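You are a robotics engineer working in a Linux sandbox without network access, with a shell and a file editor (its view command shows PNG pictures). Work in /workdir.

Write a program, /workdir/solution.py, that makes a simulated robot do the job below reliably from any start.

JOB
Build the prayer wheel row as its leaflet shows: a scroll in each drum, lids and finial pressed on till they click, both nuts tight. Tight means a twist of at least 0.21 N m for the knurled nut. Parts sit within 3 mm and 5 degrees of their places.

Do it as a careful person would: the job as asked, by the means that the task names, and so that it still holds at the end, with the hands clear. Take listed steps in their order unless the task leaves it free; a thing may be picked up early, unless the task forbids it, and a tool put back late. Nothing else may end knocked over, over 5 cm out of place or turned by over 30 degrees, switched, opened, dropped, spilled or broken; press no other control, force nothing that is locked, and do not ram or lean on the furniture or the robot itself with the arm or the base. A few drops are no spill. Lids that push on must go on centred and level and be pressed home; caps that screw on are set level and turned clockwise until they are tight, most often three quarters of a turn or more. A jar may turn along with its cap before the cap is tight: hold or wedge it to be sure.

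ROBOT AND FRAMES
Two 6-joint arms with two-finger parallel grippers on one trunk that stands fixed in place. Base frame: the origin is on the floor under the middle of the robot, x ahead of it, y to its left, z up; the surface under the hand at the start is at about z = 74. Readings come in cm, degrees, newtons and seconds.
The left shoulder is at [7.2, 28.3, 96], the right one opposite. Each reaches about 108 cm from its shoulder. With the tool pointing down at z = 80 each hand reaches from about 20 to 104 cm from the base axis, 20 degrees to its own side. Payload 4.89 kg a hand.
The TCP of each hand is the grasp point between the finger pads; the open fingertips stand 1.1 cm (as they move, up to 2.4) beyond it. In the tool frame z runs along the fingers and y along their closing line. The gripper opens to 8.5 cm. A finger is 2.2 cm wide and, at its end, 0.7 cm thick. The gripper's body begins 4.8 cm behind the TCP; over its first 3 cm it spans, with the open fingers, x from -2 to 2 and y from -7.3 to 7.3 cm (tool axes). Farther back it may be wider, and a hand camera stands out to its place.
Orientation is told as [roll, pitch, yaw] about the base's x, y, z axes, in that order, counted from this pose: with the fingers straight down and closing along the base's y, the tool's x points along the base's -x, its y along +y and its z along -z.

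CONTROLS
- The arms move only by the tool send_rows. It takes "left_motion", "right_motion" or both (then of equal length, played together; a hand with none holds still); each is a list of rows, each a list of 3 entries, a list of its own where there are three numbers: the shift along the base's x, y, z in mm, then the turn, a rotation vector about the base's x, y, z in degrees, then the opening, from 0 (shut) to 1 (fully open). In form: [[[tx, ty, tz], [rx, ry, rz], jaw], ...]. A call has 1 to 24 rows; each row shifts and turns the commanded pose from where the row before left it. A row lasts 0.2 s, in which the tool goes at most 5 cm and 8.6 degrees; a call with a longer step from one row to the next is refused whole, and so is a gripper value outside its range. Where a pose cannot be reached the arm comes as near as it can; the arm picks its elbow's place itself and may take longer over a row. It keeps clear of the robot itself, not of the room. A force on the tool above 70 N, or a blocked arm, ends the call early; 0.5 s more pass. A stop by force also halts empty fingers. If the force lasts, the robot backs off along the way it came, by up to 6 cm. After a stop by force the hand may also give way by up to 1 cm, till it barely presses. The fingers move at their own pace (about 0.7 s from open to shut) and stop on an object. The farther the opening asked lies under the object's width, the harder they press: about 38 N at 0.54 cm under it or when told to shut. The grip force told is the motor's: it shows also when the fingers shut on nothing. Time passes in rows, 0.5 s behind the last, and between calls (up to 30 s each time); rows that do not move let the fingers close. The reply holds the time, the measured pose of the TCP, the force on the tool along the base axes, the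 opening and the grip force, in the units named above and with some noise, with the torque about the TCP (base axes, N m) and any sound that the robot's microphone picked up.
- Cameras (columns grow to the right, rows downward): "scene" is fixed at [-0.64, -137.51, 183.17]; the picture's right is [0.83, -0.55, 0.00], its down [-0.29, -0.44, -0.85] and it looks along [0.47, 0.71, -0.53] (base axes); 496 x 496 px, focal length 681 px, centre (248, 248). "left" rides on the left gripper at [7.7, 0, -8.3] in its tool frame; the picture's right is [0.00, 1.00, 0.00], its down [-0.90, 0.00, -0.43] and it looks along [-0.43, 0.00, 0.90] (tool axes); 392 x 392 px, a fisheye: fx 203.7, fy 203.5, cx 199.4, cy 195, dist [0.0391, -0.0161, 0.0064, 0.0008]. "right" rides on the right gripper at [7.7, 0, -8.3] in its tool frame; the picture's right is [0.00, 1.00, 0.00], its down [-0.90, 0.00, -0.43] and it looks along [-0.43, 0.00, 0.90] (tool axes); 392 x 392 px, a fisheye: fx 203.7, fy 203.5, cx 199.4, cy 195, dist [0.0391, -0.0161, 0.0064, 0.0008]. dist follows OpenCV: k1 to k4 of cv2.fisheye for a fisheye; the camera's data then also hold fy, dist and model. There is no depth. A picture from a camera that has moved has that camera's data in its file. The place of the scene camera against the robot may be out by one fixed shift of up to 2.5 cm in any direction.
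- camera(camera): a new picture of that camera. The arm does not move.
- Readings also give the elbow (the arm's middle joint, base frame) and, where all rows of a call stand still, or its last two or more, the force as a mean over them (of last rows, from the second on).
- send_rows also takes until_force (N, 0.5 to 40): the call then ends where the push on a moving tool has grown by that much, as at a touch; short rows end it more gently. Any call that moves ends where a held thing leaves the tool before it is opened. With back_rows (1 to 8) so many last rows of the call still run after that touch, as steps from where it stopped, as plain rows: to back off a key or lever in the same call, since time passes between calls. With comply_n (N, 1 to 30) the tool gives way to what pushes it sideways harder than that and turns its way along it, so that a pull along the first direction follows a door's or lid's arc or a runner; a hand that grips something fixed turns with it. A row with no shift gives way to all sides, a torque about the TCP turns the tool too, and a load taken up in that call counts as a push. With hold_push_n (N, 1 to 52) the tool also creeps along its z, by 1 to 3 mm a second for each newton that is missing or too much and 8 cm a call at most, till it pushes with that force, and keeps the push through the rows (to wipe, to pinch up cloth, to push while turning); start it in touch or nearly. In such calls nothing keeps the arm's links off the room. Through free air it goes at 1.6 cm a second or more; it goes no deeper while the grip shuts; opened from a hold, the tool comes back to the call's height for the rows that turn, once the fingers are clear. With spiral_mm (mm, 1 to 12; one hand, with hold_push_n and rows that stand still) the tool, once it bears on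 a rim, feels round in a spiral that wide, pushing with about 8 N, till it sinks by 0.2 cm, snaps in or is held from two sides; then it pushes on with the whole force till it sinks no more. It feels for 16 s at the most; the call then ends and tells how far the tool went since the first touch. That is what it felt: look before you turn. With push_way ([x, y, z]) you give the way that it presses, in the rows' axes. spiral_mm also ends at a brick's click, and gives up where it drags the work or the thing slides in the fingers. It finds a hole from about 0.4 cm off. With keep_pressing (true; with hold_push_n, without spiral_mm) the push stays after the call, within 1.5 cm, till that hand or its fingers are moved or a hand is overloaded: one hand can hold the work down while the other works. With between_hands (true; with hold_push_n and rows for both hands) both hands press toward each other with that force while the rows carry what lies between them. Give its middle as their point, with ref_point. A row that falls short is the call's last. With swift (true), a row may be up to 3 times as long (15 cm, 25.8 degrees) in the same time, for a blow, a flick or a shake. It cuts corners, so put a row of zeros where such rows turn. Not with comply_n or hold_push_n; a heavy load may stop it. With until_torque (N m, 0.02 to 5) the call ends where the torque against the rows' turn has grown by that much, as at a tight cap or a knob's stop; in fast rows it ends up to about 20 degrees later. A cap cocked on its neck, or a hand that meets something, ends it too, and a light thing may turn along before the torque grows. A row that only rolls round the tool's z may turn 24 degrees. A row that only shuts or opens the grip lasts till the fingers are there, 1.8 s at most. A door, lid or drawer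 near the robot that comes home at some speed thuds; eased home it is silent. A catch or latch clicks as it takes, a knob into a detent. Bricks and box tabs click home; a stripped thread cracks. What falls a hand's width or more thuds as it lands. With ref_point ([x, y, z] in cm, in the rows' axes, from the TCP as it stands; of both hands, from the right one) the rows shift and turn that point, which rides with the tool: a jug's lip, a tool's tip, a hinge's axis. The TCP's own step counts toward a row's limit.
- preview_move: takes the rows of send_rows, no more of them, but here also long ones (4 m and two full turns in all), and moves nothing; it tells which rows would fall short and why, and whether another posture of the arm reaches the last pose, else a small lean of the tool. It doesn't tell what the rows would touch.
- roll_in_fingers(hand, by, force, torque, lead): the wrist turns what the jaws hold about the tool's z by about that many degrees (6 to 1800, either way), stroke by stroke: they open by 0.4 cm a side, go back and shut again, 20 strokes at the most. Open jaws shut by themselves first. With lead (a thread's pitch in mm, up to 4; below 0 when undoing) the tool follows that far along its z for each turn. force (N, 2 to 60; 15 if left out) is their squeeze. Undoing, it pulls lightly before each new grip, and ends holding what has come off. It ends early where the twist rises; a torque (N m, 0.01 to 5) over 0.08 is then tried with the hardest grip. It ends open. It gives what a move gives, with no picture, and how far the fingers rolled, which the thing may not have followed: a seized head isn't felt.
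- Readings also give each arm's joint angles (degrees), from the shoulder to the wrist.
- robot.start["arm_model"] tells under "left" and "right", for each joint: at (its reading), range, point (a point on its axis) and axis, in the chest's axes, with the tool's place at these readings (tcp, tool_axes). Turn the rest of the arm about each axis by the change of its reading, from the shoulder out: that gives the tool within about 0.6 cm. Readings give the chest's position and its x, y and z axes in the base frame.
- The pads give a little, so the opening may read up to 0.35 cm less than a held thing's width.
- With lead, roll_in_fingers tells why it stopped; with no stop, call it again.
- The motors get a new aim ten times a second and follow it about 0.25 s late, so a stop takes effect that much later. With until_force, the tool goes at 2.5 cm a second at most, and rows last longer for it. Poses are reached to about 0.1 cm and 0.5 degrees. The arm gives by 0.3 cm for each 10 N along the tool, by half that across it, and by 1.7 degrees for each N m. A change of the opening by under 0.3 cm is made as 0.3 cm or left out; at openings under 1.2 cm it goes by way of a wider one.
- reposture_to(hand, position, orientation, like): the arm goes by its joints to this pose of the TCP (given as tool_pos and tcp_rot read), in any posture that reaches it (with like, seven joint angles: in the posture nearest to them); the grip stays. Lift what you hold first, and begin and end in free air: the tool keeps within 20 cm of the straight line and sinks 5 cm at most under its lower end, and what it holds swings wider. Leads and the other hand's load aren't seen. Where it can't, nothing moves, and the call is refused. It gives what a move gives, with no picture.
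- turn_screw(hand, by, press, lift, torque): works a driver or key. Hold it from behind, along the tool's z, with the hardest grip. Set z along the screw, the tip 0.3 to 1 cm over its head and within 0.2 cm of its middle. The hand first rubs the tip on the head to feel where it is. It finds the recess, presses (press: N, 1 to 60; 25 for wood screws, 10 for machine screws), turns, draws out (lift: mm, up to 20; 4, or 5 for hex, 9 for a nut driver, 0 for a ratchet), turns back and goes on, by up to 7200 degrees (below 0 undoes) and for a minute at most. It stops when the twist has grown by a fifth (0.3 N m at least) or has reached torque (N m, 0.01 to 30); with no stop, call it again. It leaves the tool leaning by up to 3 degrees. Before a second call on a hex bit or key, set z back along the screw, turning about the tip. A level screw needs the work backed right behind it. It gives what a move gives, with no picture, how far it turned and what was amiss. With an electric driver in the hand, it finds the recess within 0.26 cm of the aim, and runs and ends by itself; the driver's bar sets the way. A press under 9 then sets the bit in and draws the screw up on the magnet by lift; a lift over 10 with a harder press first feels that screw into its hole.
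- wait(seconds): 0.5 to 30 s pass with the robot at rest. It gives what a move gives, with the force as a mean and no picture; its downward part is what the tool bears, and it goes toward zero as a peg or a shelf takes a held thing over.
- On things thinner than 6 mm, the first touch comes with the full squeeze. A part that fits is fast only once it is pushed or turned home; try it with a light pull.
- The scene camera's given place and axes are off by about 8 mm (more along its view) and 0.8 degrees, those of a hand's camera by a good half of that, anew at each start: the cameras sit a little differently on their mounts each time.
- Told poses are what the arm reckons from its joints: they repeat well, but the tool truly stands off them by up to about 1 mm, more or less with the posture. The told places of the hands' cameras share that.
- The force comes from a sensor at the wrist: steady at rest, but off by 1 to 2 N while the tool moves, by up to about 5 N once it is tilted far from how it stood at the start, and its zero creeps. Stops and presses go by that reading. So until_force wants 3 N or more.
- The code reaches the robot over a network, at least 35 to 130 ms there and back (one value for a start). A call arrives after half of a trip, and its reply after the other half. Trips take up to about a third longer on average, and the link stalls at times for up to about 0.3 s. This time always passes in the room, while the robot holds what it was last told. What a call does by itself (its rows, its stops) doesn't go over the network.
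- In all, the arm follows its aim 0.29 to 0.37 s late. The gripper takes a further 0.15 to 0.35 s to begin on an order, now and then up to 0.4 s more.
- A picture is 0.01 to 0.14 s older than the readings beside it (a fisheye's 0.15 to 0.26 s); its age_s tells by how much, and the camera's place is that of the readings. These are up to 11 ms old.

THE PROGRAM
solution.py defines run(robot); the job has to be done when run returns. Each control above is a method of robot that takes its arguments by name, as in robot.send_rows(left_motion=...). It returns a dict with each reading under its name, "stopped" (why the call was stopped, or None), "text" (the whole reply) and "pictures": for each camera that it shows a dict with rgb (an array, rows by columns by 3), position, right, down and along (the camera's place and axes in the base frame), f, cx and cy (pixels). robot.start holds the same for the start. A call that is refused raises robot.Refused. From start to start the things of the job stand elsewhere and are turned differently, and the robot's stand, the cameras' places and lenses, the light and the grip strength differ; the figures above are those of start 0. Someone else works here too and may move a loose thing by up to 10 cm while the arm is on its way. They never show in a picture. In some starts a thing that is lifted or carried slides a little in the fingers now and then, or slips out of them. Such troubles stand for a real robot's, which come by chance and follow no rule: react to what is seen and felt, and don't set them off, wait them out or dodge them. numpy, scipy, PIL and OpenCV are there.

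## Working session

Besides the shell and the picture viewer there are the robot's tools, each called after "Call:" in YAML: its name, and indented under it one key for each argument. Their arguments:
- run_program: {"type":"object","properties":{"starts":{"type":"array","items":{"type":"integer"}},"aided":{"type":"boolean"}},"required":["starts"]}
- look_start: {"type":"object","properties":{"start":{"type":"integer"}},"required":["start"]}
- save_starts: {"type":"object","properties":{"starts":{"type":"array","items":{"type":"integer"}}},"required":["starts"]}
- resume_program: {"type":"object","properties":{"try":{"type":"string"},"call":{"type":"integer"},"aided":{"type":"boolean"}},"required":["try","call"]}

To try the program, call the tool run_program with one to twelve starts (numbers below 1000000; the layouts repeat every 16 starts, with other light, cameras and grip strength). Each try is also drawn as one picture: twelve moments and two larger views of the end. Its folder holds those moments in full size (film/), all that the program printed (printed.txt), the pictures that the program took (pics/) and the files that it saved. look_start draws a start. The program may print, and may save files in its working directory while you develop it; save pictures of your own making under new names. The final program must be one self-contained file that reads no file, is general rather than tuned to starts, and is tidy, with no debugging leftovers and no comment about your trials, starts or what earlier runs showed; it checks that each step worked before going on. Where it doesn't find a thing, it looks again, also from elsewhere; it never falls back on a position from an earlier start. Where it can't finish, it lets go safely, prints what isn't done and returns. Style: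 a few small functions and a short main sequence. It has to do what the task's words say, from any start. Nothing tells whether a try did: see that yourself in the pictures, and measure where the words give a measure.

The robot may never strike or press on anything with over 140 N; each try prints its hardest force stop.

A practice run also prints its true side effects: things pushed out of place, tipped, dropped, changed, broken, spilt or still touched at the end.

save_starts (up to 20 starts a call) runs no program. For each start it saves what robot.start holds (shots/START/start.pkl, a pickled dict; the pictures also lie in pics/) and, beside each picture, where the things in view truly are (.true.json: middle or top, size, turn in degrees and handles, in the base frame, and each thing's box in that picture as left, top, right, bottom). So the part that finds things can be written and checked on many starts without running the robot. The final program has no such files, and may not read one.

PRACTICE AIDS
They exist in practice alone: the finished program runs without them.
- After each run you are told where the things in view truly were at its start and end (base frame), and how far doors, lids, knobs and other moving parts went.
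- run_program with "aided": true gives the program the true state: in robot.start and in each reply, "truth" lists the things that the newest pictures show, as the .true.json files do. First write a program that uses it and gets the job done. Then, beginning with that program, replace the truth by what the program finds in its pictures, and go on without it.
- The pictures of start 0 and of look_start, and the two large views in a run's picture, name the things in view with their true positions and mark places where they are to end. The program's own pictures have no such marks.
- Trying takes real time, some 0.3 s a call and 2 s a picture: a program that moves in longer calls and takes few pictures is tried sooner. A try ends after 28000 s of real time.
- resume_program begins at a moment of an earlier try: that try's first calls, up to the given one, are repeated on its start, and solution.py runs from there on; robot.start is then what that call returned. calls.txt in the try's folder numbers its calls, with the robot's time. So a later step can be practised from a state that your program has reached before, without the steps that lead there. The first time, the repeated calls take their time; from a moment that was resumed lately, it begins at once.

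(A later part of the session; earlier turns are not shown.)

View /tmp/scenes0.png

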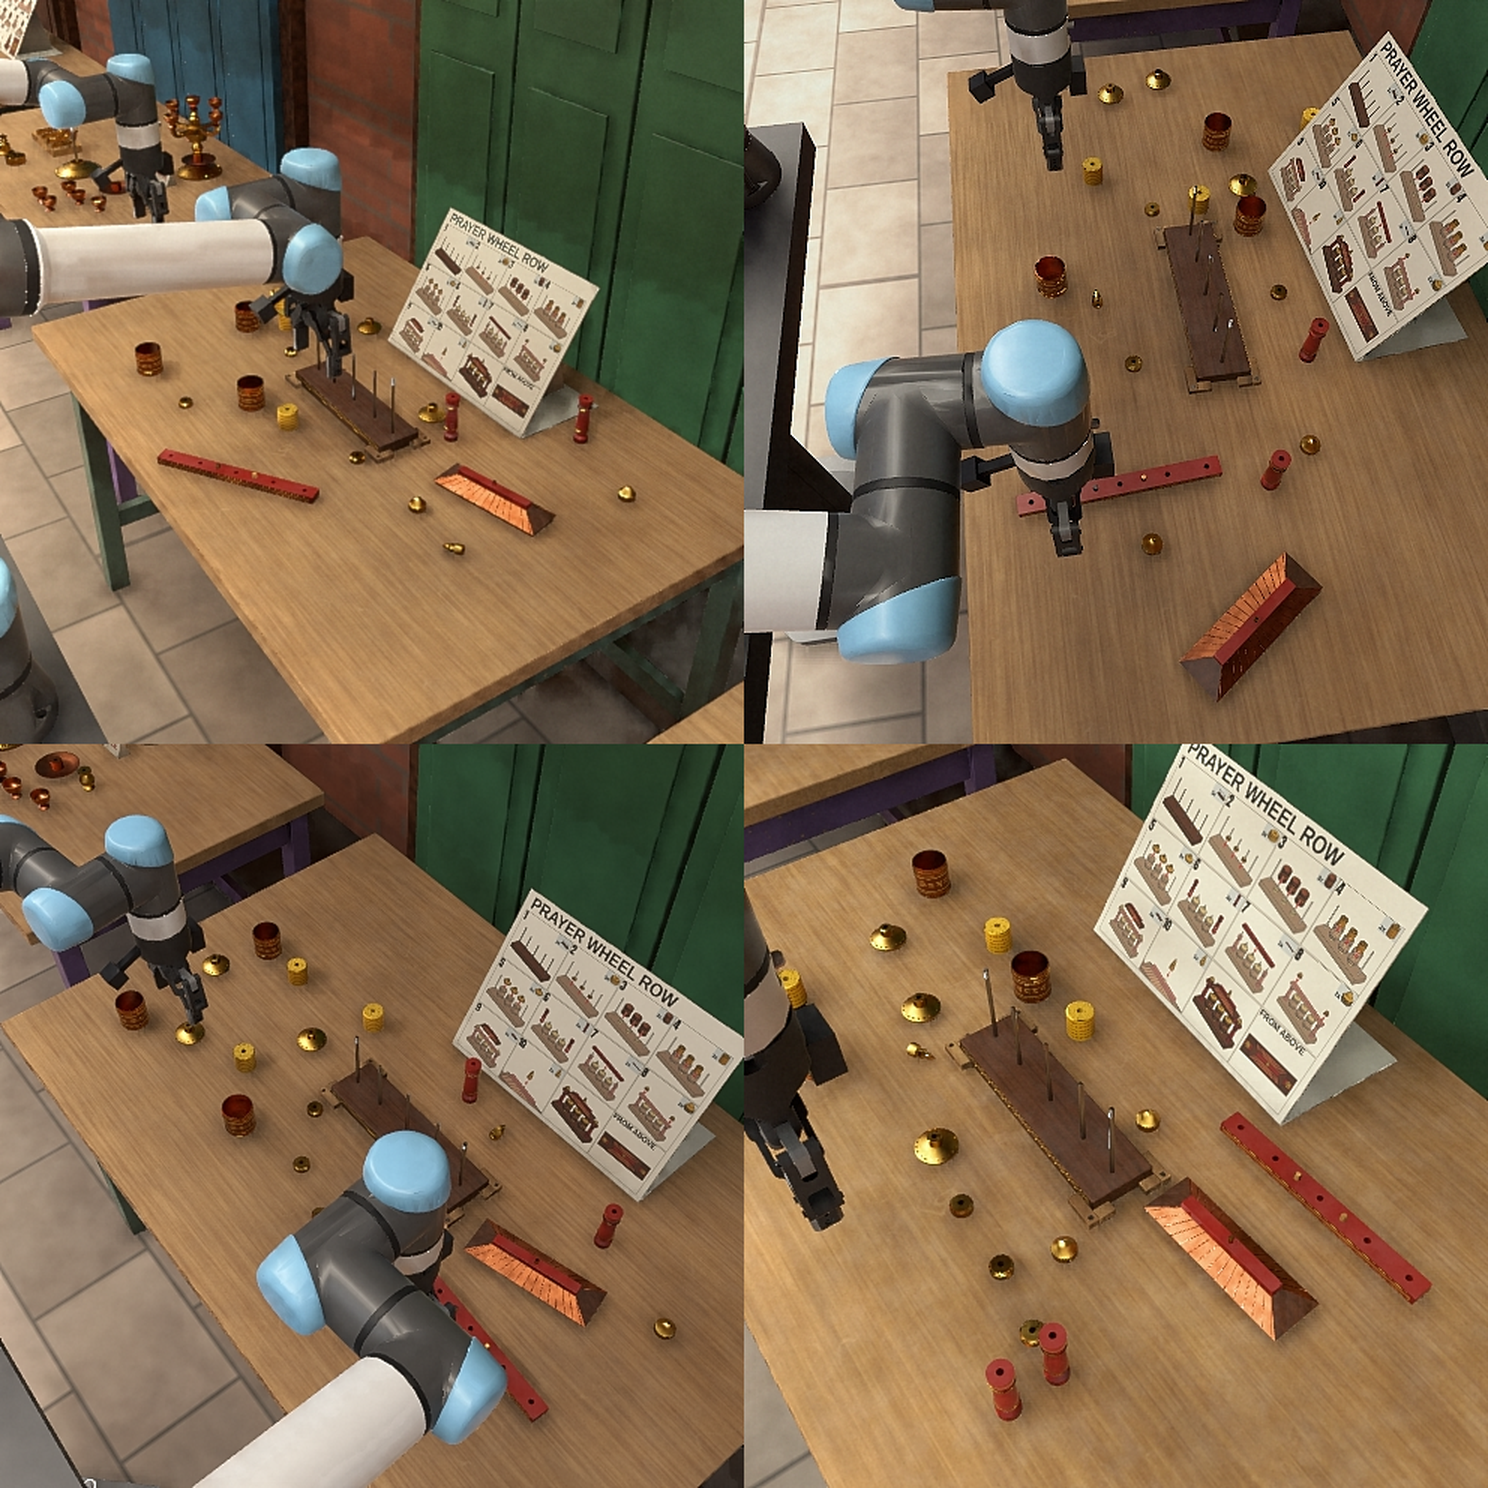

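View /tmp/scenes1.png

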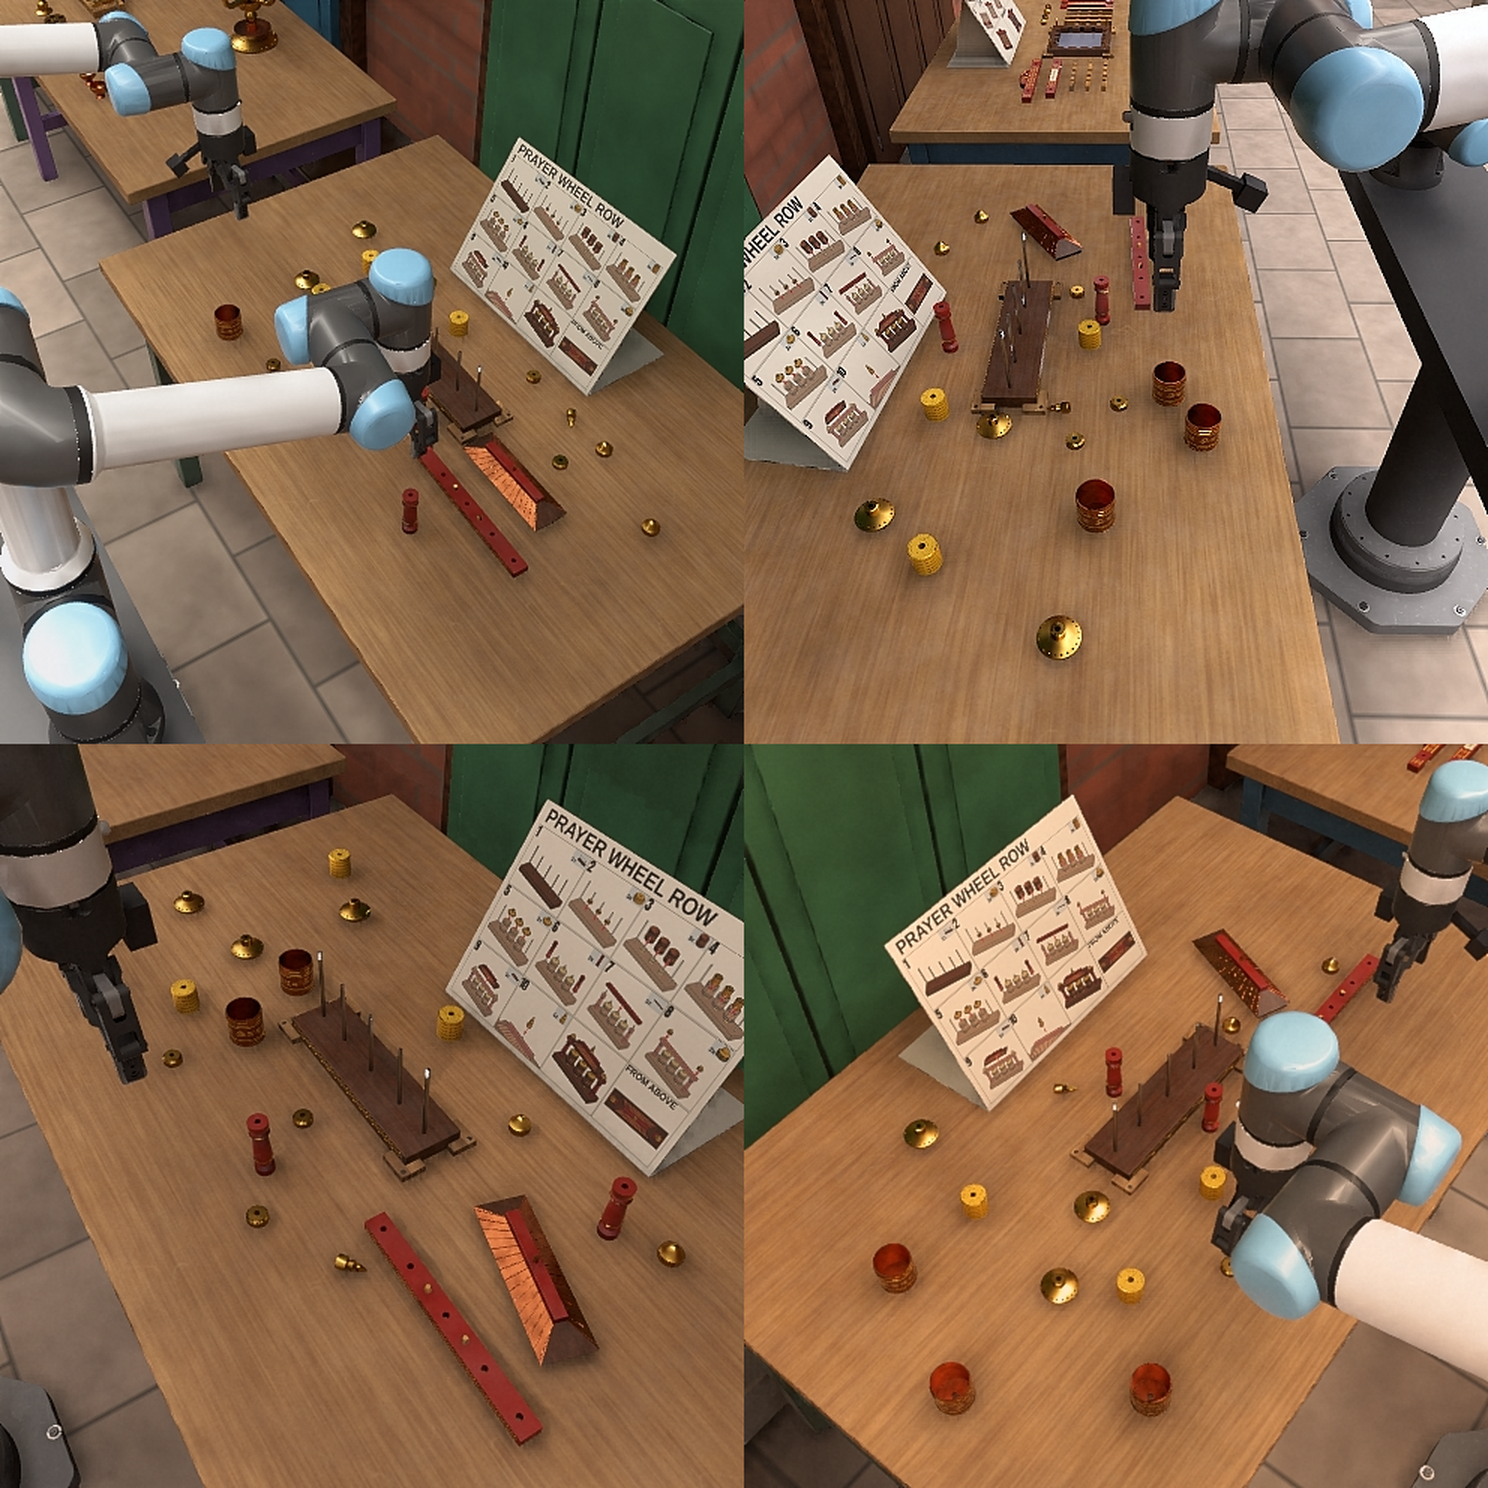

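View /tmp/scenes2.png

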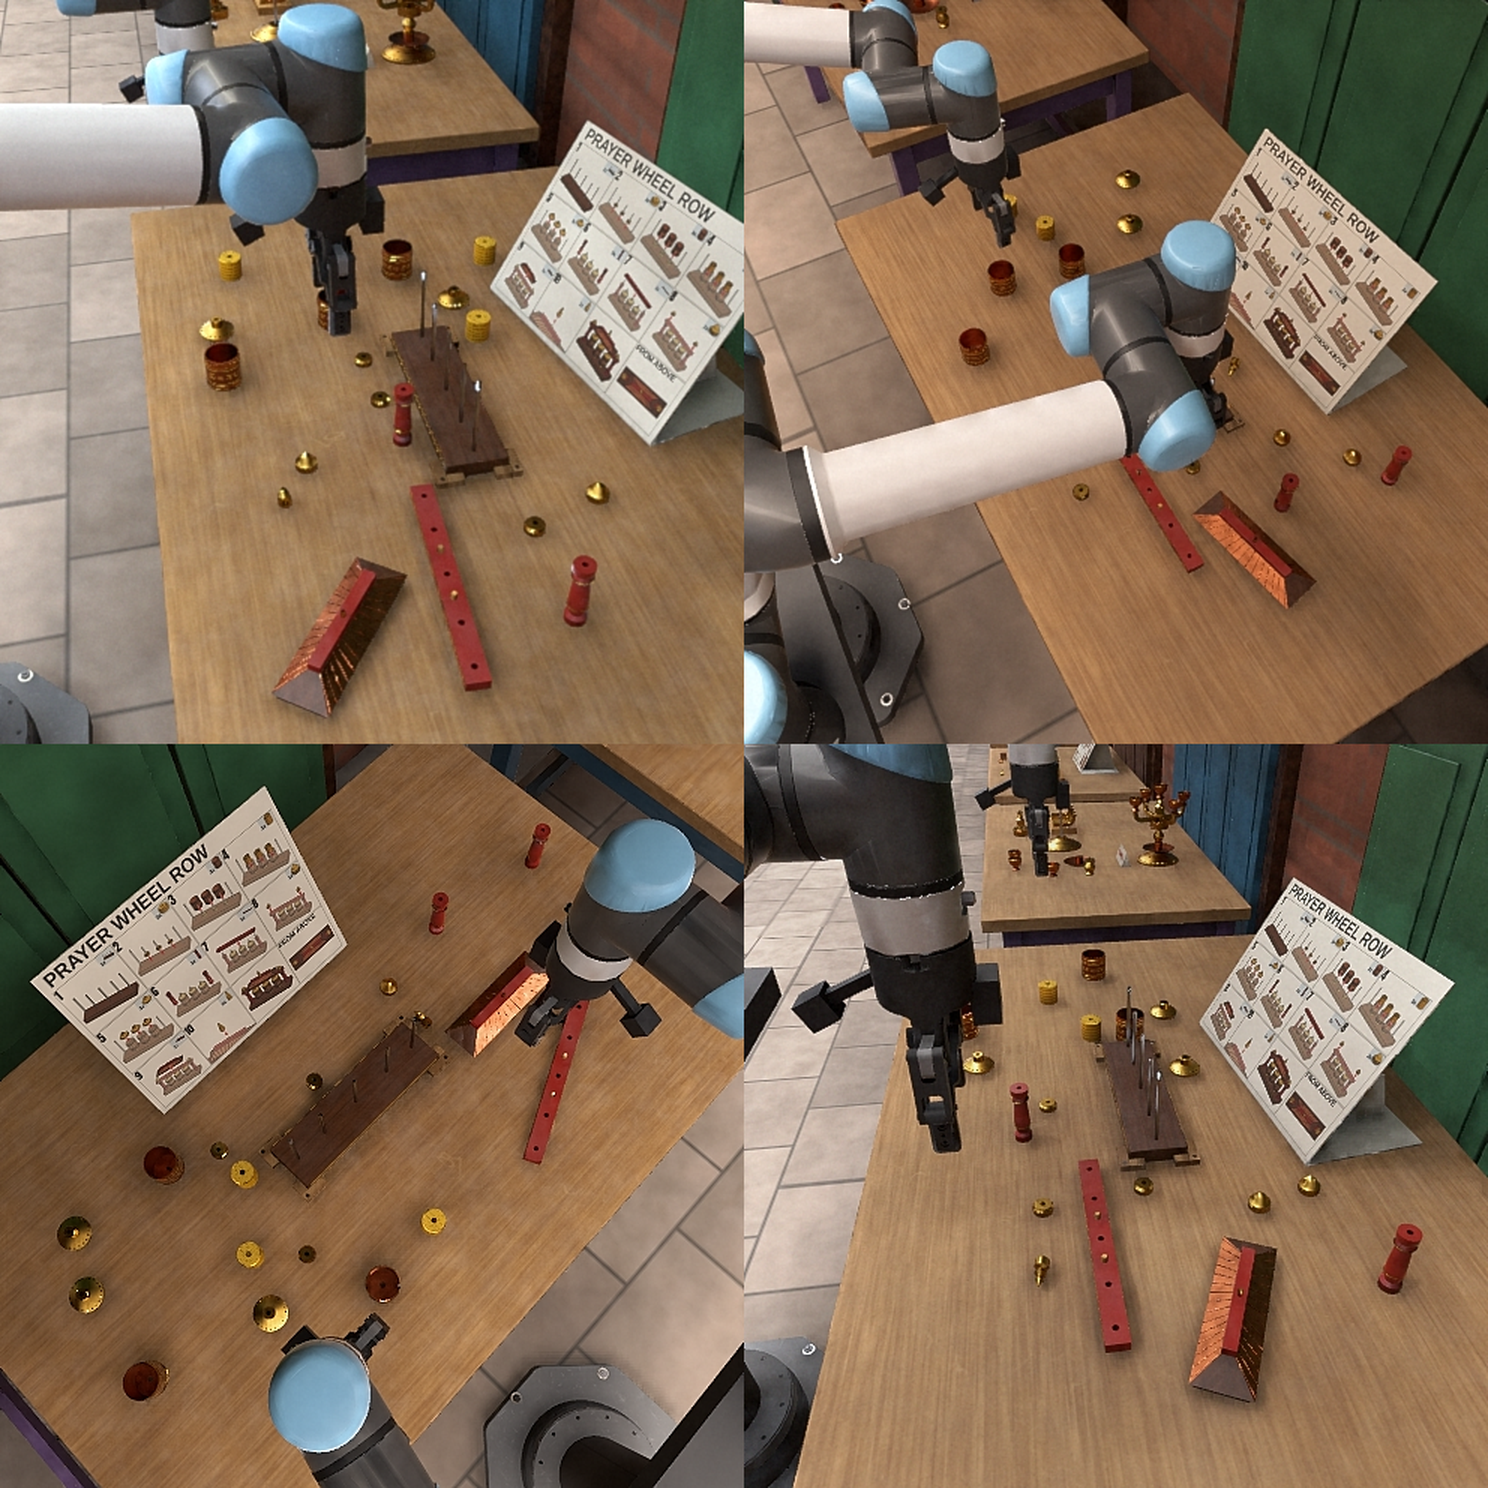

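View /tmp/scenes3.png

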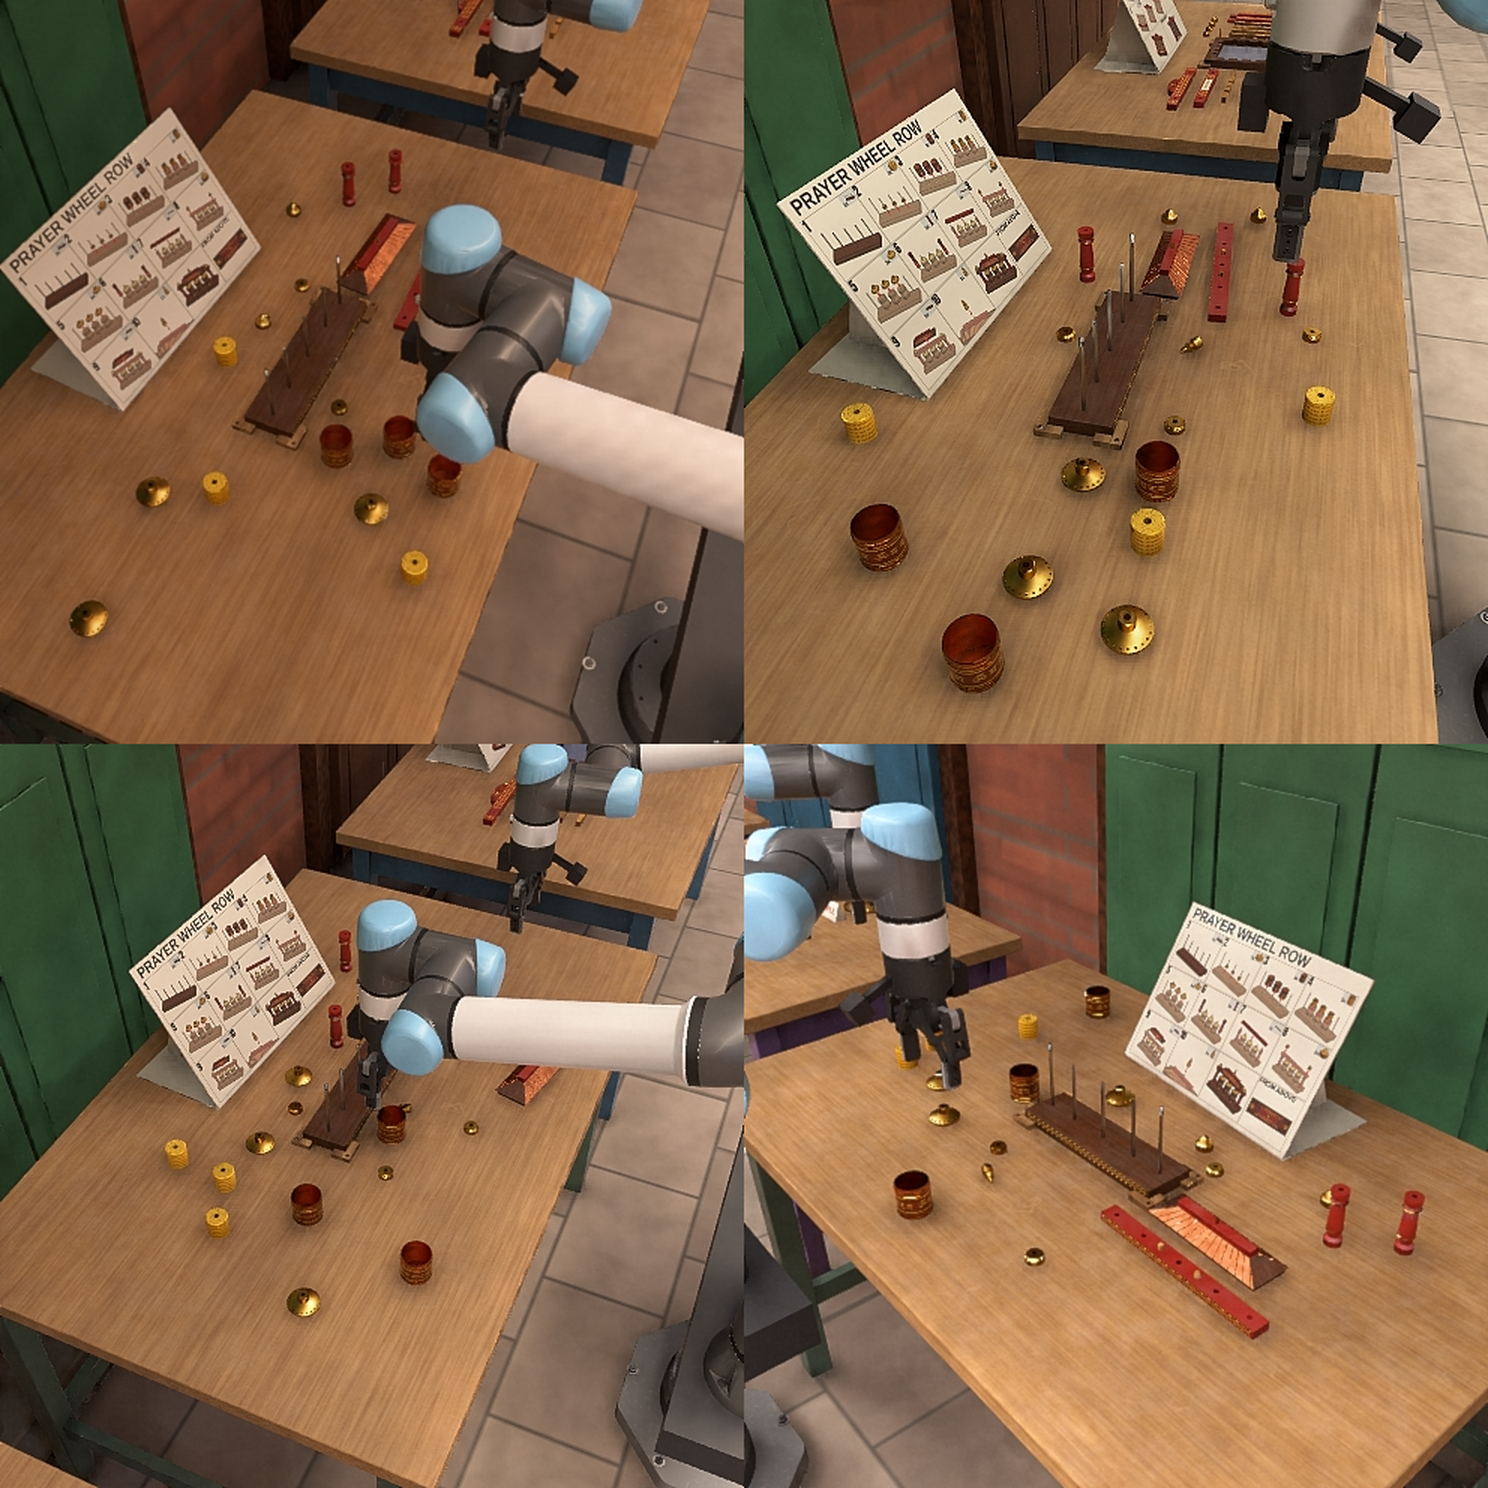

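```bash
cd /workdir; python3 -c "
import pickle,json,glob
import numpy as np
from collections import defaultdict
D=defaultdict(list)
for i in range(16):
    names={}
    for c in ['scene','left','right']:
        t=json.load(open(f'shots/{i}/pics/000_{c}.true.json'))
        for th in t['things']:
            names[(th['name'],tuple(th['centre']))]=th
    for k in names: D[k[0]].append((i,k[1][0],k[1][1],names[k]['yaw']))
for n,v in D.items():
    a=np.array(v)
    print(n,'x',a[:,1].min(),a[:,1].max(),'y',a[:,2].min(),a[:,2].max())
    dl=np.hypot(a[:,1]-6,a[:,2]-42); dr=np.hypot(a[:,1]-6,a[:,2]+42)
    d=np.minimum(dl,dr); o=np.argsort(-d)[:5]
    print('   far',[(int(a[j,0]),a[j,1],a[j,2],round(d[j],1)) for j in o])
print(D['top beam']);print(D['ridged roof'])
"; python3 -c "import matplotlib; print(matplotlib.__version__)"; python3 -c "import cv2,scipy,numpy,sys; print(cv2.__version__,scipy.__version__,numpy.__version__,sys.version)"; pip list 2>/dev/null; which gcc g++ cc
```

```text
bearing collar x 44.2 97.9 y -62.9 30.0
   far [(1, np.float64(95.6), np.float64(7.9), np.float64(95.9)), (4, np.float64(97.9), np.float64(-17.4), np.float64(95.1)), (13, np.float64(91.0), np.float64(-1.5), np.float64(94.2)), (10, np.float64(93.3), np.float64(8.5), np.float64(93.5)), (10, np.float64(90.7), np.float64(-10.1), np.float64(90.5))]
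copper drum x 37.9 99.0 y -40.8 58.1
   far [(15, np.float64(99.0), np.float64(-9.2), np.float64(98.6)), (10, np.float64(96.9), np.float64(16.0), np.float64(94.5)), (13, np.float64(98.2), np.float64(40.6), np.float64(92.2)), (1, np.float64(93.9), np.float64(23.0), np.float64(89.9)), (3, np.float64(92.2), np.float64(17.0), np.float64(89.8))]
prayer scroll x 52.7 111.2 y -9.7 50.0
   far [(13, np.float64(109.8), np.float64(24.5), np.float64(105.3)), (1, np.float64(111.2), np.float64(44.8), np.float64(105.2)), (11, np.float64(108.2), np.float64(40.6), np.float64(102.2)), (6, np.float64(104.9), np.float64(34.0), np.float64(99.2)), (14, np.float64(104.9), np.float64(36.1), np.float64(99.1))]
turned post x 59.6 111.9 y -91.9 9.3
   far [(0, np.float64(111.9), np.float64(-32.3), np.float64(106.3)), (11, np.float64(105.4), np.float64(-32.2), np.float64(99.9)), (1, np.float64(97.1), np.float64(-4.4), np.float64(98.6)), (9, np.float64(103.7), np.float64(-48.6), np.float64(97.9)), (14, np.float64(101.5), np.float64(-25.3), np.float64(96.9))]
top beam x 55.1 100.3 y -74.8 -8.7
   far [(3, np.float64(100.3), np.float64(-30.7), np.float64(95.0)), (14, np.float64(80.7), np.float64(-28.4), np.float64(75.9)), (11, np.float64(72.9), np.float64(-21.5), np.float64(70.0)), (8, np.float64(74.1), np.float64(-33.2), np.float64(68.7)), (7, np.float64(73.0), np.float64(-29.0), np.float64(68.2))]
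ridged roof x 54.5 89.7 y -74.2 -11.5
   far [(7, np.float64(89.7), np.float64(-27.2), np.float64(85.0)), (3, np.float64(87.6), np.float64(-30.0), np.float64(82.5)), (0, np.float64(87.8), np.float64(-37.3), np.float64(81.9)), (11, np.float64(86.6), np.float64(-33.6), np.float64(81.0)), (2, np.float64(82.4), np.float64(-22.0), np.float64(79.0))]
drum lid x 53.6 108.7 y -37.7 62.6
   far [(7, np.float64(108.7), np.float64(30.3), np.float64(103.4)), (0, np.float64(101.9), np.float64(21.8), np.float64(98.0)), (6, np.float64(100.8), np.float64(22.1), np.float64(96.9)), (14, np.float64(95.2), np.float64(8.9), np.float64(95.1)), (9, np.float64(100.7), np.float64(33.6), np.float64(95.1))]
[(0, 55.1, -8.7, 125.0), (1, 64.6, -21.8, -176.0), (2, 69.0, -23.1, -93.0), (3, 100.3, -30.7, -87.0), (4, 70.5, -34.8, -91.0), (5, 62.9, -16.3, -88.0), (6, 71.3, -46.5, -91.0), (7, 73.0, -29.0, -90.0), (8, 74.1, -33.2, -93.0), (9, 67.6, -31.6, -91.0), (10, 62.8, -37.9, -66.0), (11, 72.9, -21.5, -90.0), (12, 72.2, -29.7, -88.0), (13, 71.2, -25.4, -85.0), (14, 80.7, -28.4, -65.0), (15, 57.2, -74.8, -92.0)]
[(0, 87.8, -37.3, -76.0), (1, 78.9, -43.1, -145.0), (2, 82.4, -22.0, -75.0), (3, 87.6, -30.0, -86.0), (4, 80.1, -34.6, -90.0), (5, 82.3, -26.5, 124.0), (6, 82.6, -47.2, -106.0), (7, 89.7, -27.2, 157.0), (8, 60.9, -38.0, -128.0), (9, 76.9, -47.9, -78.0), (10, 78.1, -41.3, -90.0), (11, 86.6, -33.6, 65.0), (12, 82.4, -30.2, -94.0), (13, 79.7, -25.1, -89.0), (14, 54.5, -11.5, 77.0), (15, 64.8, -74.2, -93.0)]
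4.12.0 1.16.1 2.3.5 3.13.15 (main, Aug  5 2026, 12:25:43) [GCC 15.3.0]Traceback (most recent call last):
  File "<string>", line 1, in <module>
    import matplotlib; print(matplotlib.__version__)
    ^^^^^^^^^^^^^^^^^
ModuleNotFoundError: No module named 'matplotlib'
which: no gcc in (/usr/local/sbin:/usr/local/bin:/usr/sbin:/usr/bin:/sbin:/bin)
which: no g++ in (/usr/local/sbin:/usr/local/bin:/usr/sbin:/usr/bin:/sbin:/bin)
which: no cc in (/usr/local/sbin:/usr/local/bin:/usr/sbin:/usr/bin:/sbin:/bin)
```

```bash
mkdir -p /workdir/dev; cd /workdir; cat > dev/u.py <<'E'
import pickle,json,numpy as np,cv2
from PIL import Image
def start(i): return pickle.load(open(f'/workdir/shots/{i}/start.pkl','rb'))
def rays(p,uv):
    uv=np.asarray(uv,float).reshape(-1,2)
    x=(uv[:,0]-p['cx'])/p['f']; y=(uv[:,1]-p['cy'])/p.get('fy',p['f'])
    if p.get('model')=='fisheye':
        rd=np.hypot(x,y)+1e-12; th=rd.copy(); k=p['dist']
        for _ in range(8):
            t2=th*th; th=rd/(1+t2*(k[0]+t2*(k[1]+t2*(k[2]+t2*k[3]))))
        d=np.stack([np.sin(th)*x/rd,np.sin(th)*y/rd,np.cos(th)],1)
    else:
        d=np.stack([x,y,np.ones_like(x)],1); d/=np.linalg.norm(d,axis=1)[:,None]
    R=np.array([p['right'],p['down'],p['along']])
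    return d@R
def onz(p,uv,z):
    d=rays(p,uv); o=np.array(p['position'])
    return o+d*((z-o[2])/d[:,2])[:,None]
def proj(p,P):
    P=np.asarray(P,float); R=np.array([p['right'],p['down'],p['along']])
    c=(P-np.array(p['position']))@R.T
    if p.get('model')=='fisheye':
        r=np.hypot(c[...,0],c[...,1])+1e-12; th=np.arctan2(r,c[...,2]); k=p['dist']; t2=th*th
        s=th*(1+t2*(k[0]+t2*(k[1]+t2*(k[2]+t2*k[3]))))/r
    else: s=1/c[...,2]
    return np.stack([p['cx']+p['f']*s*c[...,0],p['cy']+p.get('fy',p['f'])*s*c[...,1]],-1)
def loadpic(path):
    p=json.load(open(path.replace('.png','.json'))); p['rgb']=np.array(Image.open(path).convert('RGB')); return p
E
cd dev; python3 -c "
from u import *
p=start(3)['pictures']['scene']
f=lambda x,y,ox=744,oy=744:((x-ox)/1.5,(y-oy)/1.5)
print(onz(p,[f(1094,935),f(1281,1124),f(1147,1120),f(1064,1250),f(916,1051),f(985,1022),f(1113,1172)],74.5))
p=start(0)['pictures']['scene']
print(onz(p,[f(627,494,0,0),f(417,505,0,0),f(454,549,0,0)],75))
im=start(3)['pictures']['scene']['rgb']
Image.fromarray(im[0:270,220:470]).resize((1250,1350),Image.BICUBIC).save('/tmp/a.png')
"
```

```text
[[108.3197039   23.8497305   74.5       ]
 [106.64635391 -18.96505813  74.5       ]
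 [ 93.55869843  -8.72154414  74.5       ]
 [ 74.85071852 -18.08719828  74.5       ]
 [ 75.80082     18.50986817  74.5       ]
 [ 85.95845668  17.78048279  74.5       ]
 [ 85.51147306 -12.65571714  74.5       ]]
[[109.58774849 -49.03706983  75.        ]
 [ 78.55115346 -31.8652631   75.        ]
 [ 77.07759538 -43.81281619  75.        ]]
```

```bash
cd /workdir; cat > solution.py <<'E'
import numpy as np, pickle
from scipy.spatial.transform import Rotation as Rot
def run(robot):
    st={'r':robot.start}
    def pose(h):
        r=st['r']; return np.array(r[h+'_tool_pos']), Rot.from_euler('xyz',r[h+'_tcp_rot'],degrees=True)
    def go(h,p,rpy,jaw=1.0):
        p0,R0=pose(h); R1=Rot.from_euler('xyz',rpy,degrees=True)
        d=np.array(p)-p0; rv=(R1*R0.inv()).as_rotvec(degrees=True)
        n=int(max(np.linalg.norm(d)/3.5,np.linalg.norm(rv)/7))+1
        rows=[[list(d*10/n),list(rv/n),jaw]]*n
        while rows:
            st['r']=robot.send_rows(**{h+'_motion':rows[:24]}); rows=rows[24:]
        print(st['r']['text']); print(list(st['r'].keys()), list(st['r'].get('pictures',{}).keys()))
    def pic(h):
        r=robot.camera(camera=h); print('CAM',r['text'], list(r.keys()))
    go('left',[92,4,103],[0,-35,0]); pic('left')
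    go('left',[101,14,100],[0,-30,0]); pic('left')
    go('left',[101,-4,100],[0,-30,0]); pic('left')
    go('left',[98,14,92],[0,-30,0]); pic('left')
    go('left',[98,0,94],[0,-30,0]); pic('left')
    go('left',[85,3,100],[0,0,0]); pic('left')
    go('left',[85,13,92],[0,0,0]); pic('left')
    go('left',[76,20,84],[0,0,0]); pic('left')
    go('left',[70,30,100],[0,0,0]); pic('left')
    print(robot.preview_move(left_motion=[[[400,0,-200],[0,0,0],1.0]]))
    go('right',[76,-18,86],[0,0,0]); pic('right')
    go('right',[88,-30,90],[0,0,0]); pic('right')
    go('right',[65,-28,92],[0,0,0]); pic('right')
    pic('scene')
E
```

```text
(no output)
```

Call:
run_program:
  starts: [3]
  aided: true

```text
start 3: the program ran to its end; ended at 26 s after 26 calls; force stops 0; side effects: none; picture: runs/003_start3/film.png
truly, at the start (base frame, cm): bearing collar middle [67.2, -7.8, 74.6], turned 152.0 degrees; copper drum middle [63.1, 21.0, 76.6], turned -73.0 degrees; prayer scroll middle [93.5, 7.1, 75.9], turned -44.0 degrees; bearing collar middle [66.9, -17.0, 74.6], turned 152.0 degrees; copper drum middle [92.2, 17.0, 76.6], turned -155.0 degrees; prayer scroll middle [93.3, 27.5, 75.9], turned 14.0 degrees; bearing collar middle [65.6, -25.4, 74.6], turned 13.0 degrees; copper drum middle [91.9, 44.2, 76.6], turned 95.0 degrees; prayer scroll middle [65.1, 34.5, 75.9], turned 147.0 degrees; turned post middle [59.6, -30.5, 78.5], turned -151.0 degrees; turned post middle [65.4, -30.3, 78.5], turned -175.0 degrees; top beam middle [100.3, -30.7, 75.1], turned -87.0 degrees; ridged roof middle [87.6, -30.0, 76.2], turned -86.0 degrees; drum lid middle [80.9, 37.4, 75.4], turned -176.0 degrees; drum lid middle [68.9, 1.0, 75.4], turned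 -135.0 degrees; drum lid middle [78.1, 22.3, 75.4], turned 72.0 degrees
truly, at the end (base frame, cm): bearing collar middle [67.2, -7.8, 74.6], turned 152.0 degrees; copper drum middle [63.1, 21.0, 76.6], turned -73.0 degrees; prayer scroll middle [93.5, 7.1, 75.9], turned -44.0 degrees; bearing collar middle [66.9, -17.0, 74.6], turned 152.0 degrees; copper drum middle [92.2, 17.0, 76.6], turned -155.0 degrees; prayer scroll middle [93.3, 27.5, 75.9], turned 14.0 degrees; bearing collar middle [65.6, -25.4, 74.6], turned 13.0 degrees; copper drum middle [91.9, 44.2, 76.6], turned 95.0 degrees; prayer scroll middle [65.1, 34.5, 75.9], turned 147.0 degrees; turned post middle [59.6, -30.5, 78.5], turned -151.0 degrees; turned post middle [65.4, -30.3, 78.5], turned -175.0 degrees; top beam middle [100.3, -30.7, 75.1], turned -87.0 degrees; ridged roof middle [87.6, -30.0, 76.2], turned -86.0 degrees; drum lid middle [80.9, 37.4, 75.4], turned -176.0 degrees; drum lid middle [68.9, 1.0, 75.4], turned -135.0 degrees; drum lid middle [78.1, 22.3, 75.4], turned 72.0 degrees
pos: [70.03, 29.95, 99.97]
left_tcp_rot: [0.2, -0.1, 0.2]
left_ft_force: [0.1, -0.4, 0.0]
left_wrist_torque: [0.07, 0.02, -0.01]
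left_opening: 8.51
left_grip_force: 0.1
left_joint angles: [-1.1, 22.4, 0.0, 84.1, 106.6, 90.2, -0.9]
left_elbow: [22.19, 41.58, 135.28]
right_tool_pos: [88.03, -29.96, 89.96]
right_tcp_rot: [-0.1, 0.0, 0.0]
right_ft_force: [-0.3, 0.3, 0.4]
right_wrist_torque: [-0.05, -0.05, -0.01]
right_opening: 8.51
right_grip_force: 0.0
right_joint angles: [-0.9, 51.9, 0.0, 49.9, 101.8, 90.1, -0.9]
right_elbow: [39.49, -41.9, 122.2]
right joints allow a turn about the tool's z of: [170.0, -170.0]
chest position: [0.01, 0.01, 96.0]
chest axes: [[1.0, 0.0, 0.0], [0.0, 1.0, -0.0001], [0.0, 0.0001, 1.0]]
['stopped', 'text', 'time', 'left_tool_pos', 'left_tcp_rot', 'left_ft_force', 'left_wrist_torque', 'left_opening', 'left_grip_force', 'left_joint angles', 'left_elbow', 'right_tool_pos', 'right_tcp_rot', 'right_ft_force', 'right_wrist_torque', 'right_opening', 'right_grip_force', 'right_joint angles', 'right_elbow', "right joints allow a turn about the tool's z of", 'chest position', 'chest axes', 'truth', 'pictures'] []
CAM taken ['stopped', 'text', 'taken', 'truth', 'pictures']
time: 25.4
left_tool_pos: [70.02, 29.93, 99.97]
left_tcp_rot: [0.2, 0.0, 0.2]
left_ft_force: [0.4, 0.7, -0.1]
left_wrist_torque: [-0.11, 0.07, 0.0]
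left_opening: 8.51
left_grip_force: 0.1
left_joint angles: [-1.1, 22.4, 0.0, 84.1, 106.5, 90.2, -1.0]
left_elbow: [22.19, 41.58, 135.28]
right_tool_pos: [64.94, -27.98, 92.03]
right_tcp_rot: [0.0, -0.3, 0.0]
right_ft_force: [0.1, -0.3, 1.0]
right_wrist_torque: [0.06, 0.03, 0.01]
right_opening: 8.51
right_grip_force: 0.1
right_joint angles: [0.6, 20.7, 0.0, 99.2, 120.2, 90.0, 0.6]
right_elbow: [21.01, -41.11, 135.71]
right joints allow a turn about the tool's z of: [170.0, -170.0]
chest position: [-0.01, -0.0, 96.0]
chest axes: [[1.0, -0.0002, 0.0001], [0.0002, 1.0, 0.0], [-0.0001, 0.0, 1.0]]
['stopped', 'text', 'time', 'left_tool_pos', 'left_tcp_rot', 'left_ft_force', 'left_wrist_torque', 'left_opening', 'left_grip_force', 'left_joint angles', 'left_elbow', 'right_tool_pos', 'right_tcp_rot', 'right_ft_force', 'right_wrist_torque', 'right_opening', 'right_grip_force', 'right_joint angles', 'right_elbow', "right joints allow a turn about the tool's z of", 'chest position', 'chest axes', 'truth', 'pictures'] []
CAM taken ['stopped', 'text', 'taken', 'truth', 'pictures']
CAM taken ['stopped', 'text', 'taken', 'truth', 'pictures']
```

```bash
cd /workdir; ls runs/003_start3 runs/003_start3/pics | head -80; cat runs/003_start3/calls.txt; grep -E "left_tool_pos|left_tcp_rot|short|reach|preview|\{" runs/003_start3/printed.txt | cut -c1-700 | head -40
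```

```text
runs/003_start3:
calls.txt
film
film.png
pics
printed.txt
solution.py

runs/003_start3/pics:
000_left.json
000_left.png
000_right.json
000_right.png
000_scene.json
000_scene.png
002_left.json
002_left.png
005_left.json
005_left.png
007_left.json
007_left.png
009_left.json
009_left.png
012_left.json
012_left.png
014_left.json
014_left.png
016_left.json
016_left.png
019_left.json
019_left.png
021_left.json
021_left.png
024_right.json
024_right.png
027_right.json
027_right.png
029_right.json
029_right.png
030_scene.json
030_scene.png
1 3.2 s send_rows
2 3.3 s camera
3 5.6 s send_rows
4 5.7 s camera
5 7.0 s send_rows
6 7.1 s camera
7 9.3 s send_rows
8 9.4 s camera
9 11.2 s send_rows
10 11.3 s camera
11 13.2 s send_rows
12 13.3 s camera
13 14.9 s send_rows
14 15.0 s camera
15 16.5 s send_rows
16 16.6 s camera
17 18.5 s send_rows
18 18.6 s camera
19 18.7 s preview_move
20 21.4 s send_rows
21 21.4 s camera
22 23.1 s send_rows
23 23.2 s camera
24 25.4 s send_rows
25 25.4 s camera
26 25.5 s camera
left_tool_pos: [91.91, 4.02, 103.04]
left_tcp_rot: [0.1, -35.0, -0.1]
['stopped', 'text', 'time', 'left_tool_pos', 'left_tcp_rot', 'left_ft_force', 'left_wrist_torque', 'left_opening', 'left_grip_force', 'left_joint angles', 'left_elbow', 'right_tool_pos', 'right_tcp_rot', 'right_ft_force', 'right_wrist_torque', 'right_opening', 'right_grip_force', 'right_joint angles', 'right_elbow', "left joints allow a turn about the tool's z of", 'chest position', 'chest axes', 'truth', 'pictures'] []
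left_tool_pos: [101.01, 13.93, 100.16]
left_tcp_rot: [0.0, -30.1, 0.1]
['stopped', 'text', 'time', 'left_tool_pos', 'left_tcp_rot', 'left_ft_force', 'left_wrist_torque', 'left_opening', 'left_grip_force', 'left_joint angles', 'left_elbow', 'right_tool_pos', 'right_tcp_rot', 'right_ft_force', 'right_wrist_torque', 'right_opening', 'right_grip_force', 'right_joint angles', 'right_elbow', "left joints allow a turn about the tool's z of", 'chest position', 'chest axes', 'truth', 'pictures'] []
left_tool_pos: [100.89, 9.03, 99.95]
left_tcp_rot: [-0.5, -30.4, 0.3]
left hand out of reach, approached as far as the arm can: row 2 (row 2: joint 3 at its end (1 is at the shoulder); short by 1.1 cm and 0.0 degrees)
['stopped', 'text', 'time', 'left_tool_pos', 'left_tcp_rot', 'left_ft_force', 'left_wrist_torque', 'left_opening', 'left_grip_force', 'left_joint angles', 'left_elbow', 'left hand out of reach, approached as far as the arm can', 'right_tool_pos', 'right_tcp_rot', 'right_ft_force', 'right_wrist_torque', 'right_opening', 'right_grip_force', 'right_joint angles', 'right_elbow', "left joints allow a turn about the tool's z of", 'chest position', 'chest axes', 'truth', 'pictures'] []
left_tool_pos: [98.03, 14.1, 91.93]
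left_tcp_rot: [-0.1, -29.9, 0.1]
['stopped', 'text', 'time', 'left_tool_pos', 'left_tcp_rot', 'left_ft_force', 'left_wrist_torque', 'left_opening', 'left_grip_force', 'left_joint angles', 'left_elbow', 'right_tool_pos', 'right_tcp_rot', 'right_ft_force', 'right_wrist_torque', 'right_opening', 'right_grip_force', 'right_joint angles', 'right_elbow', "left joints allow a turn about the tool's z of", 'chest position', 'chest axes', 'truth', 'pictures'] []
left_tool_pos: [97.84, 0.0, 94.0]
left_tcp_rot: [0.3, -30.1, -0.1]
['stopped', 'text', 'time', 'left_tool_pos', 'left_tcp_rot', 'left_ft_force', 'left_wrist_torque', 'left_opening', 'left_grip_force', 'left_joint angles', 'left_elbow', 'right_tool_pos', 'right_tcp_rot', 'right_ft_force', 'right_wrist_torque', 'right_opening', 'right_grip_force', 'right_joint angles', 'right_elbow', "left joints allow a turn about the tool's z of", 'chest position', 'chest axes', 'truth', 'pictures'] []
left_tool_pos: [85.8, 2.88, 99.52]
left_tcp_rot: [-0.2, -2.2, -0.2]
left hand out of reach, approached as far as the arm can: row 5 (row 5: joint 3 at its end (1 is at the shoulder); short by 0.9 cm and 2.0 degrees)
['stopped', 'text', 'time', 'left_tool_pos', 'left_tcp_rot', 'left_ft_force', 'left_wrist_torque', 'left_opening', 'left_grip_force', 'left_joint angles', 'left_elbow', 'left hand out of reach, approached as far as the arm can', 'right_tool_pos', 'right_tcp_rot', 'right_ft_force', 'right_wrist_torque', 'right_opening', 'right_grip_force', 'right_joint angles', 'right_elbow', "left joints allow a turn about the tool's z of", 'chest position', 'chest axes', 'truth', 'pictures'] []
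left_tool_pos: [84.97, 13.01, 92.02]
left_tcp_rot: [-0.3, -0.1, -0.2]
['stopped', 'text', 'time', 'left_tool_pos', 'left_tcp_rot', 'left_ft_force', 'left_wrist_torque', 'left_opening', 'left_grip_force', 'left_joint angles', 'left_elbow', 'right_tool_pos', 'right_tcp_rot', 'right_ft_force', 'right_wrist_torque', 'right_opening', 'right_grip_force', 'right_joint angles', 'right_elbow', "left joints allow a turn about the tool's z of", 'chest position', 'chest axes', 'truth', 'pictures'] []
left_tool_pos: [75.96, 20.01, 84.08]
left_tcp_rot: [0.3, 0.0, 0.2]
['stopped', 'text', 'time', 'left_tool_pos', 'left_tcp_rot', 'left_ft_force', 'left_wrist_torque', 'left_opening', 'left_grip_force', 'left_joint angles', 'left_elbow', 'right_tool_pos', 'right_tcp_rot', 'right_ft_force', 'right_wrist_torque', 'right_opening', 'right_grip_force', 'right_joint angles', 'right_elbow', "left joints allow a turn about the tool's z of", 'chest position', 'chest axes', 'truth', 'pictures'] []
left_tool_pos: [70.0, 29.94, 100.0]
left_tcp_rot: [0.3, 0.0, 0.2]
['stopped', 'text', 'time', 'left_tool_pos', 'left_tcp_rot', 'left_ft_force', 'left_wrist_torque', 'left_opening', 'left_grip_force', 'left_joint angles', 'left_elbow', 'right_tool_pos', 'right_tcp_rot', 'right_ft_force', 'right_wrist_torque', 'right_opening', 'right_grip_force', 'right_joint angles', 'right_elbow', "left joints allow a turn about the tool's z of", 'chest position', 'chest axes', 'truth', 'pictures'] []
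{'stopped': None, 'text': 'left hand would fall short: row 1 (row 1: joint 3 at its end (1 is at the shoulder); short by 15.0 cm and 0.0 degrees; no clear posture reaches the last pose from here)', 'left hand would fall short': 'row 1 (row 1: joint 3 at its end (1 is at the shoulder); short by 15.0 cm and 0.0 degrees; no clear posture reaches the last pose from here)', 'truth': [{'name': 'bearing collar', 'centre': [67.2, -7.8, 74.6], 'size': [2.8, 2.8, 1.2], 'yaw': 152.0, 'tilt': 0, 'foot_top_z': [74.0, 75.2]}, {'name': 'copper drum', 'centre': [63.1, 21.0, 76.6], 'size': [5.2, 5.2, 5.2], 'yaw': -73.0, 'tilt': 0, 'foot_top_z': [74.0, 79.2]}, {'name': 'prayer scroll', 'centre': [93.5, 7.1, 7
left_tool_pos: [70.01, 29.95, 99.99]
left_tcp_rot: [0.2, -0.1, 0.2]
['stopped', 'text', 'time', 'left_tool_pos', 'left_tcp_rot', 'left_ft_force', 'left_wrist_torque', 'left_opening', 'left_grip_force', 'left_joint angles', 'left_elbow', 'right_tool_pos', 'right_tcp_rot', 'right_ft_force', 'right_wrist_torque', 'right_opening', 'right_grip_force', 'right_joint angles', 'right_elbow', "right joints allow a turn about the tool's z of", 'chest position', 'chest axes', 'truth', 'pictures'] []
left_tool_pos: [70.03, 29.95, 99.97]
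left_tcp_rot: [0.2, -0.1, 0.2]
['stopped', 'text', 'time', 'left_tool_pos', 'left_tcp_rot', 'left_ft_force', 'left_wrist_torque', 'left_opening', 'left_grip_force', 'left_joint angles', 'left_elbow', 'right_tool_pos', 'right_tcp_rot', 'right_ft_force', 'right_wrist_torque', 'right_opening', 'right_grip_force', 'right_joint angles', 'right_elbow', "right joints allow a turn about the tool's z of", 'chest position', 'chest axes', 'truth', 'pictures'] []
left_tool_pos: [70.02, 29.93, 99.97]
left_tcp_rot: [0.2, 0.0, 0.2]
['stopped', 'text', 'time', 'left_tool_pos', 'left_tcp_rot', 'left_ft_force', 'left_wrist_torque', 'left_opening', 'left_grip_force', 'left_joint angles', 'left_elbow', 'right_tool_pos', 'right_tcp_rot', 'right_ft_force', 'right_wrist_torque', 'right_opening', 'right_grip_force', 'right_joint angles', 'right_elbow', "right joints allow a turn about the tool's z of", 'chest position', 'chest axes', 'truth', 'pictures'] []
```

```bash
cd /workdir/dev; cat > mont.py <<'E'
import sys
from PIL import Image, ImageDraw
# mont.py out scale cols [crop l,t,r,b] files...
out=sys.argv[1]; sc=float(sys.argv[2]); cols=int(sys.argv[3]); fs=sys.argv[4:]
crop=None; rot=False
if fs[0]=='rot': rot=True; fs=fs[1:]
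if ',' in fs[0]: crop=[int(v) for v in fs[0].split(',')]; fs=fs[1:]
ims=[]
for f in fs:
    im=Image.open(f).convert('RGB')
    if crop: im=im.crop(crop)
    if rot: im=im.rotate(180)
    im=im.resize((int(im.width*sc),int(im.height*sc)),Image.BICUBIC)
    ImageDraw.Draw(im).text((2,2),'/'.join(f.split('/')[-3::2]) if f.count('/')>1 else f,fill=(255,255,255))
    ims.append(im)
w=max(i.width for i in ims); h=max(i.height for i in ims)
W=Image.new('RGB',(w*cols,h*((len(ims)+cols-1)//cols)))
for k,im in enumerate(ims): W.paste(im,((k%cols)*w,(k//cols)*h))
W.save(out)
E
P=../runs/003_start3/pics; python3 mont.py /tmp/a.png 2 2 rot $P/002_left.png $P/005_left.png $P/009_left.png $P/012_left.png
```

```text
(no output)
```

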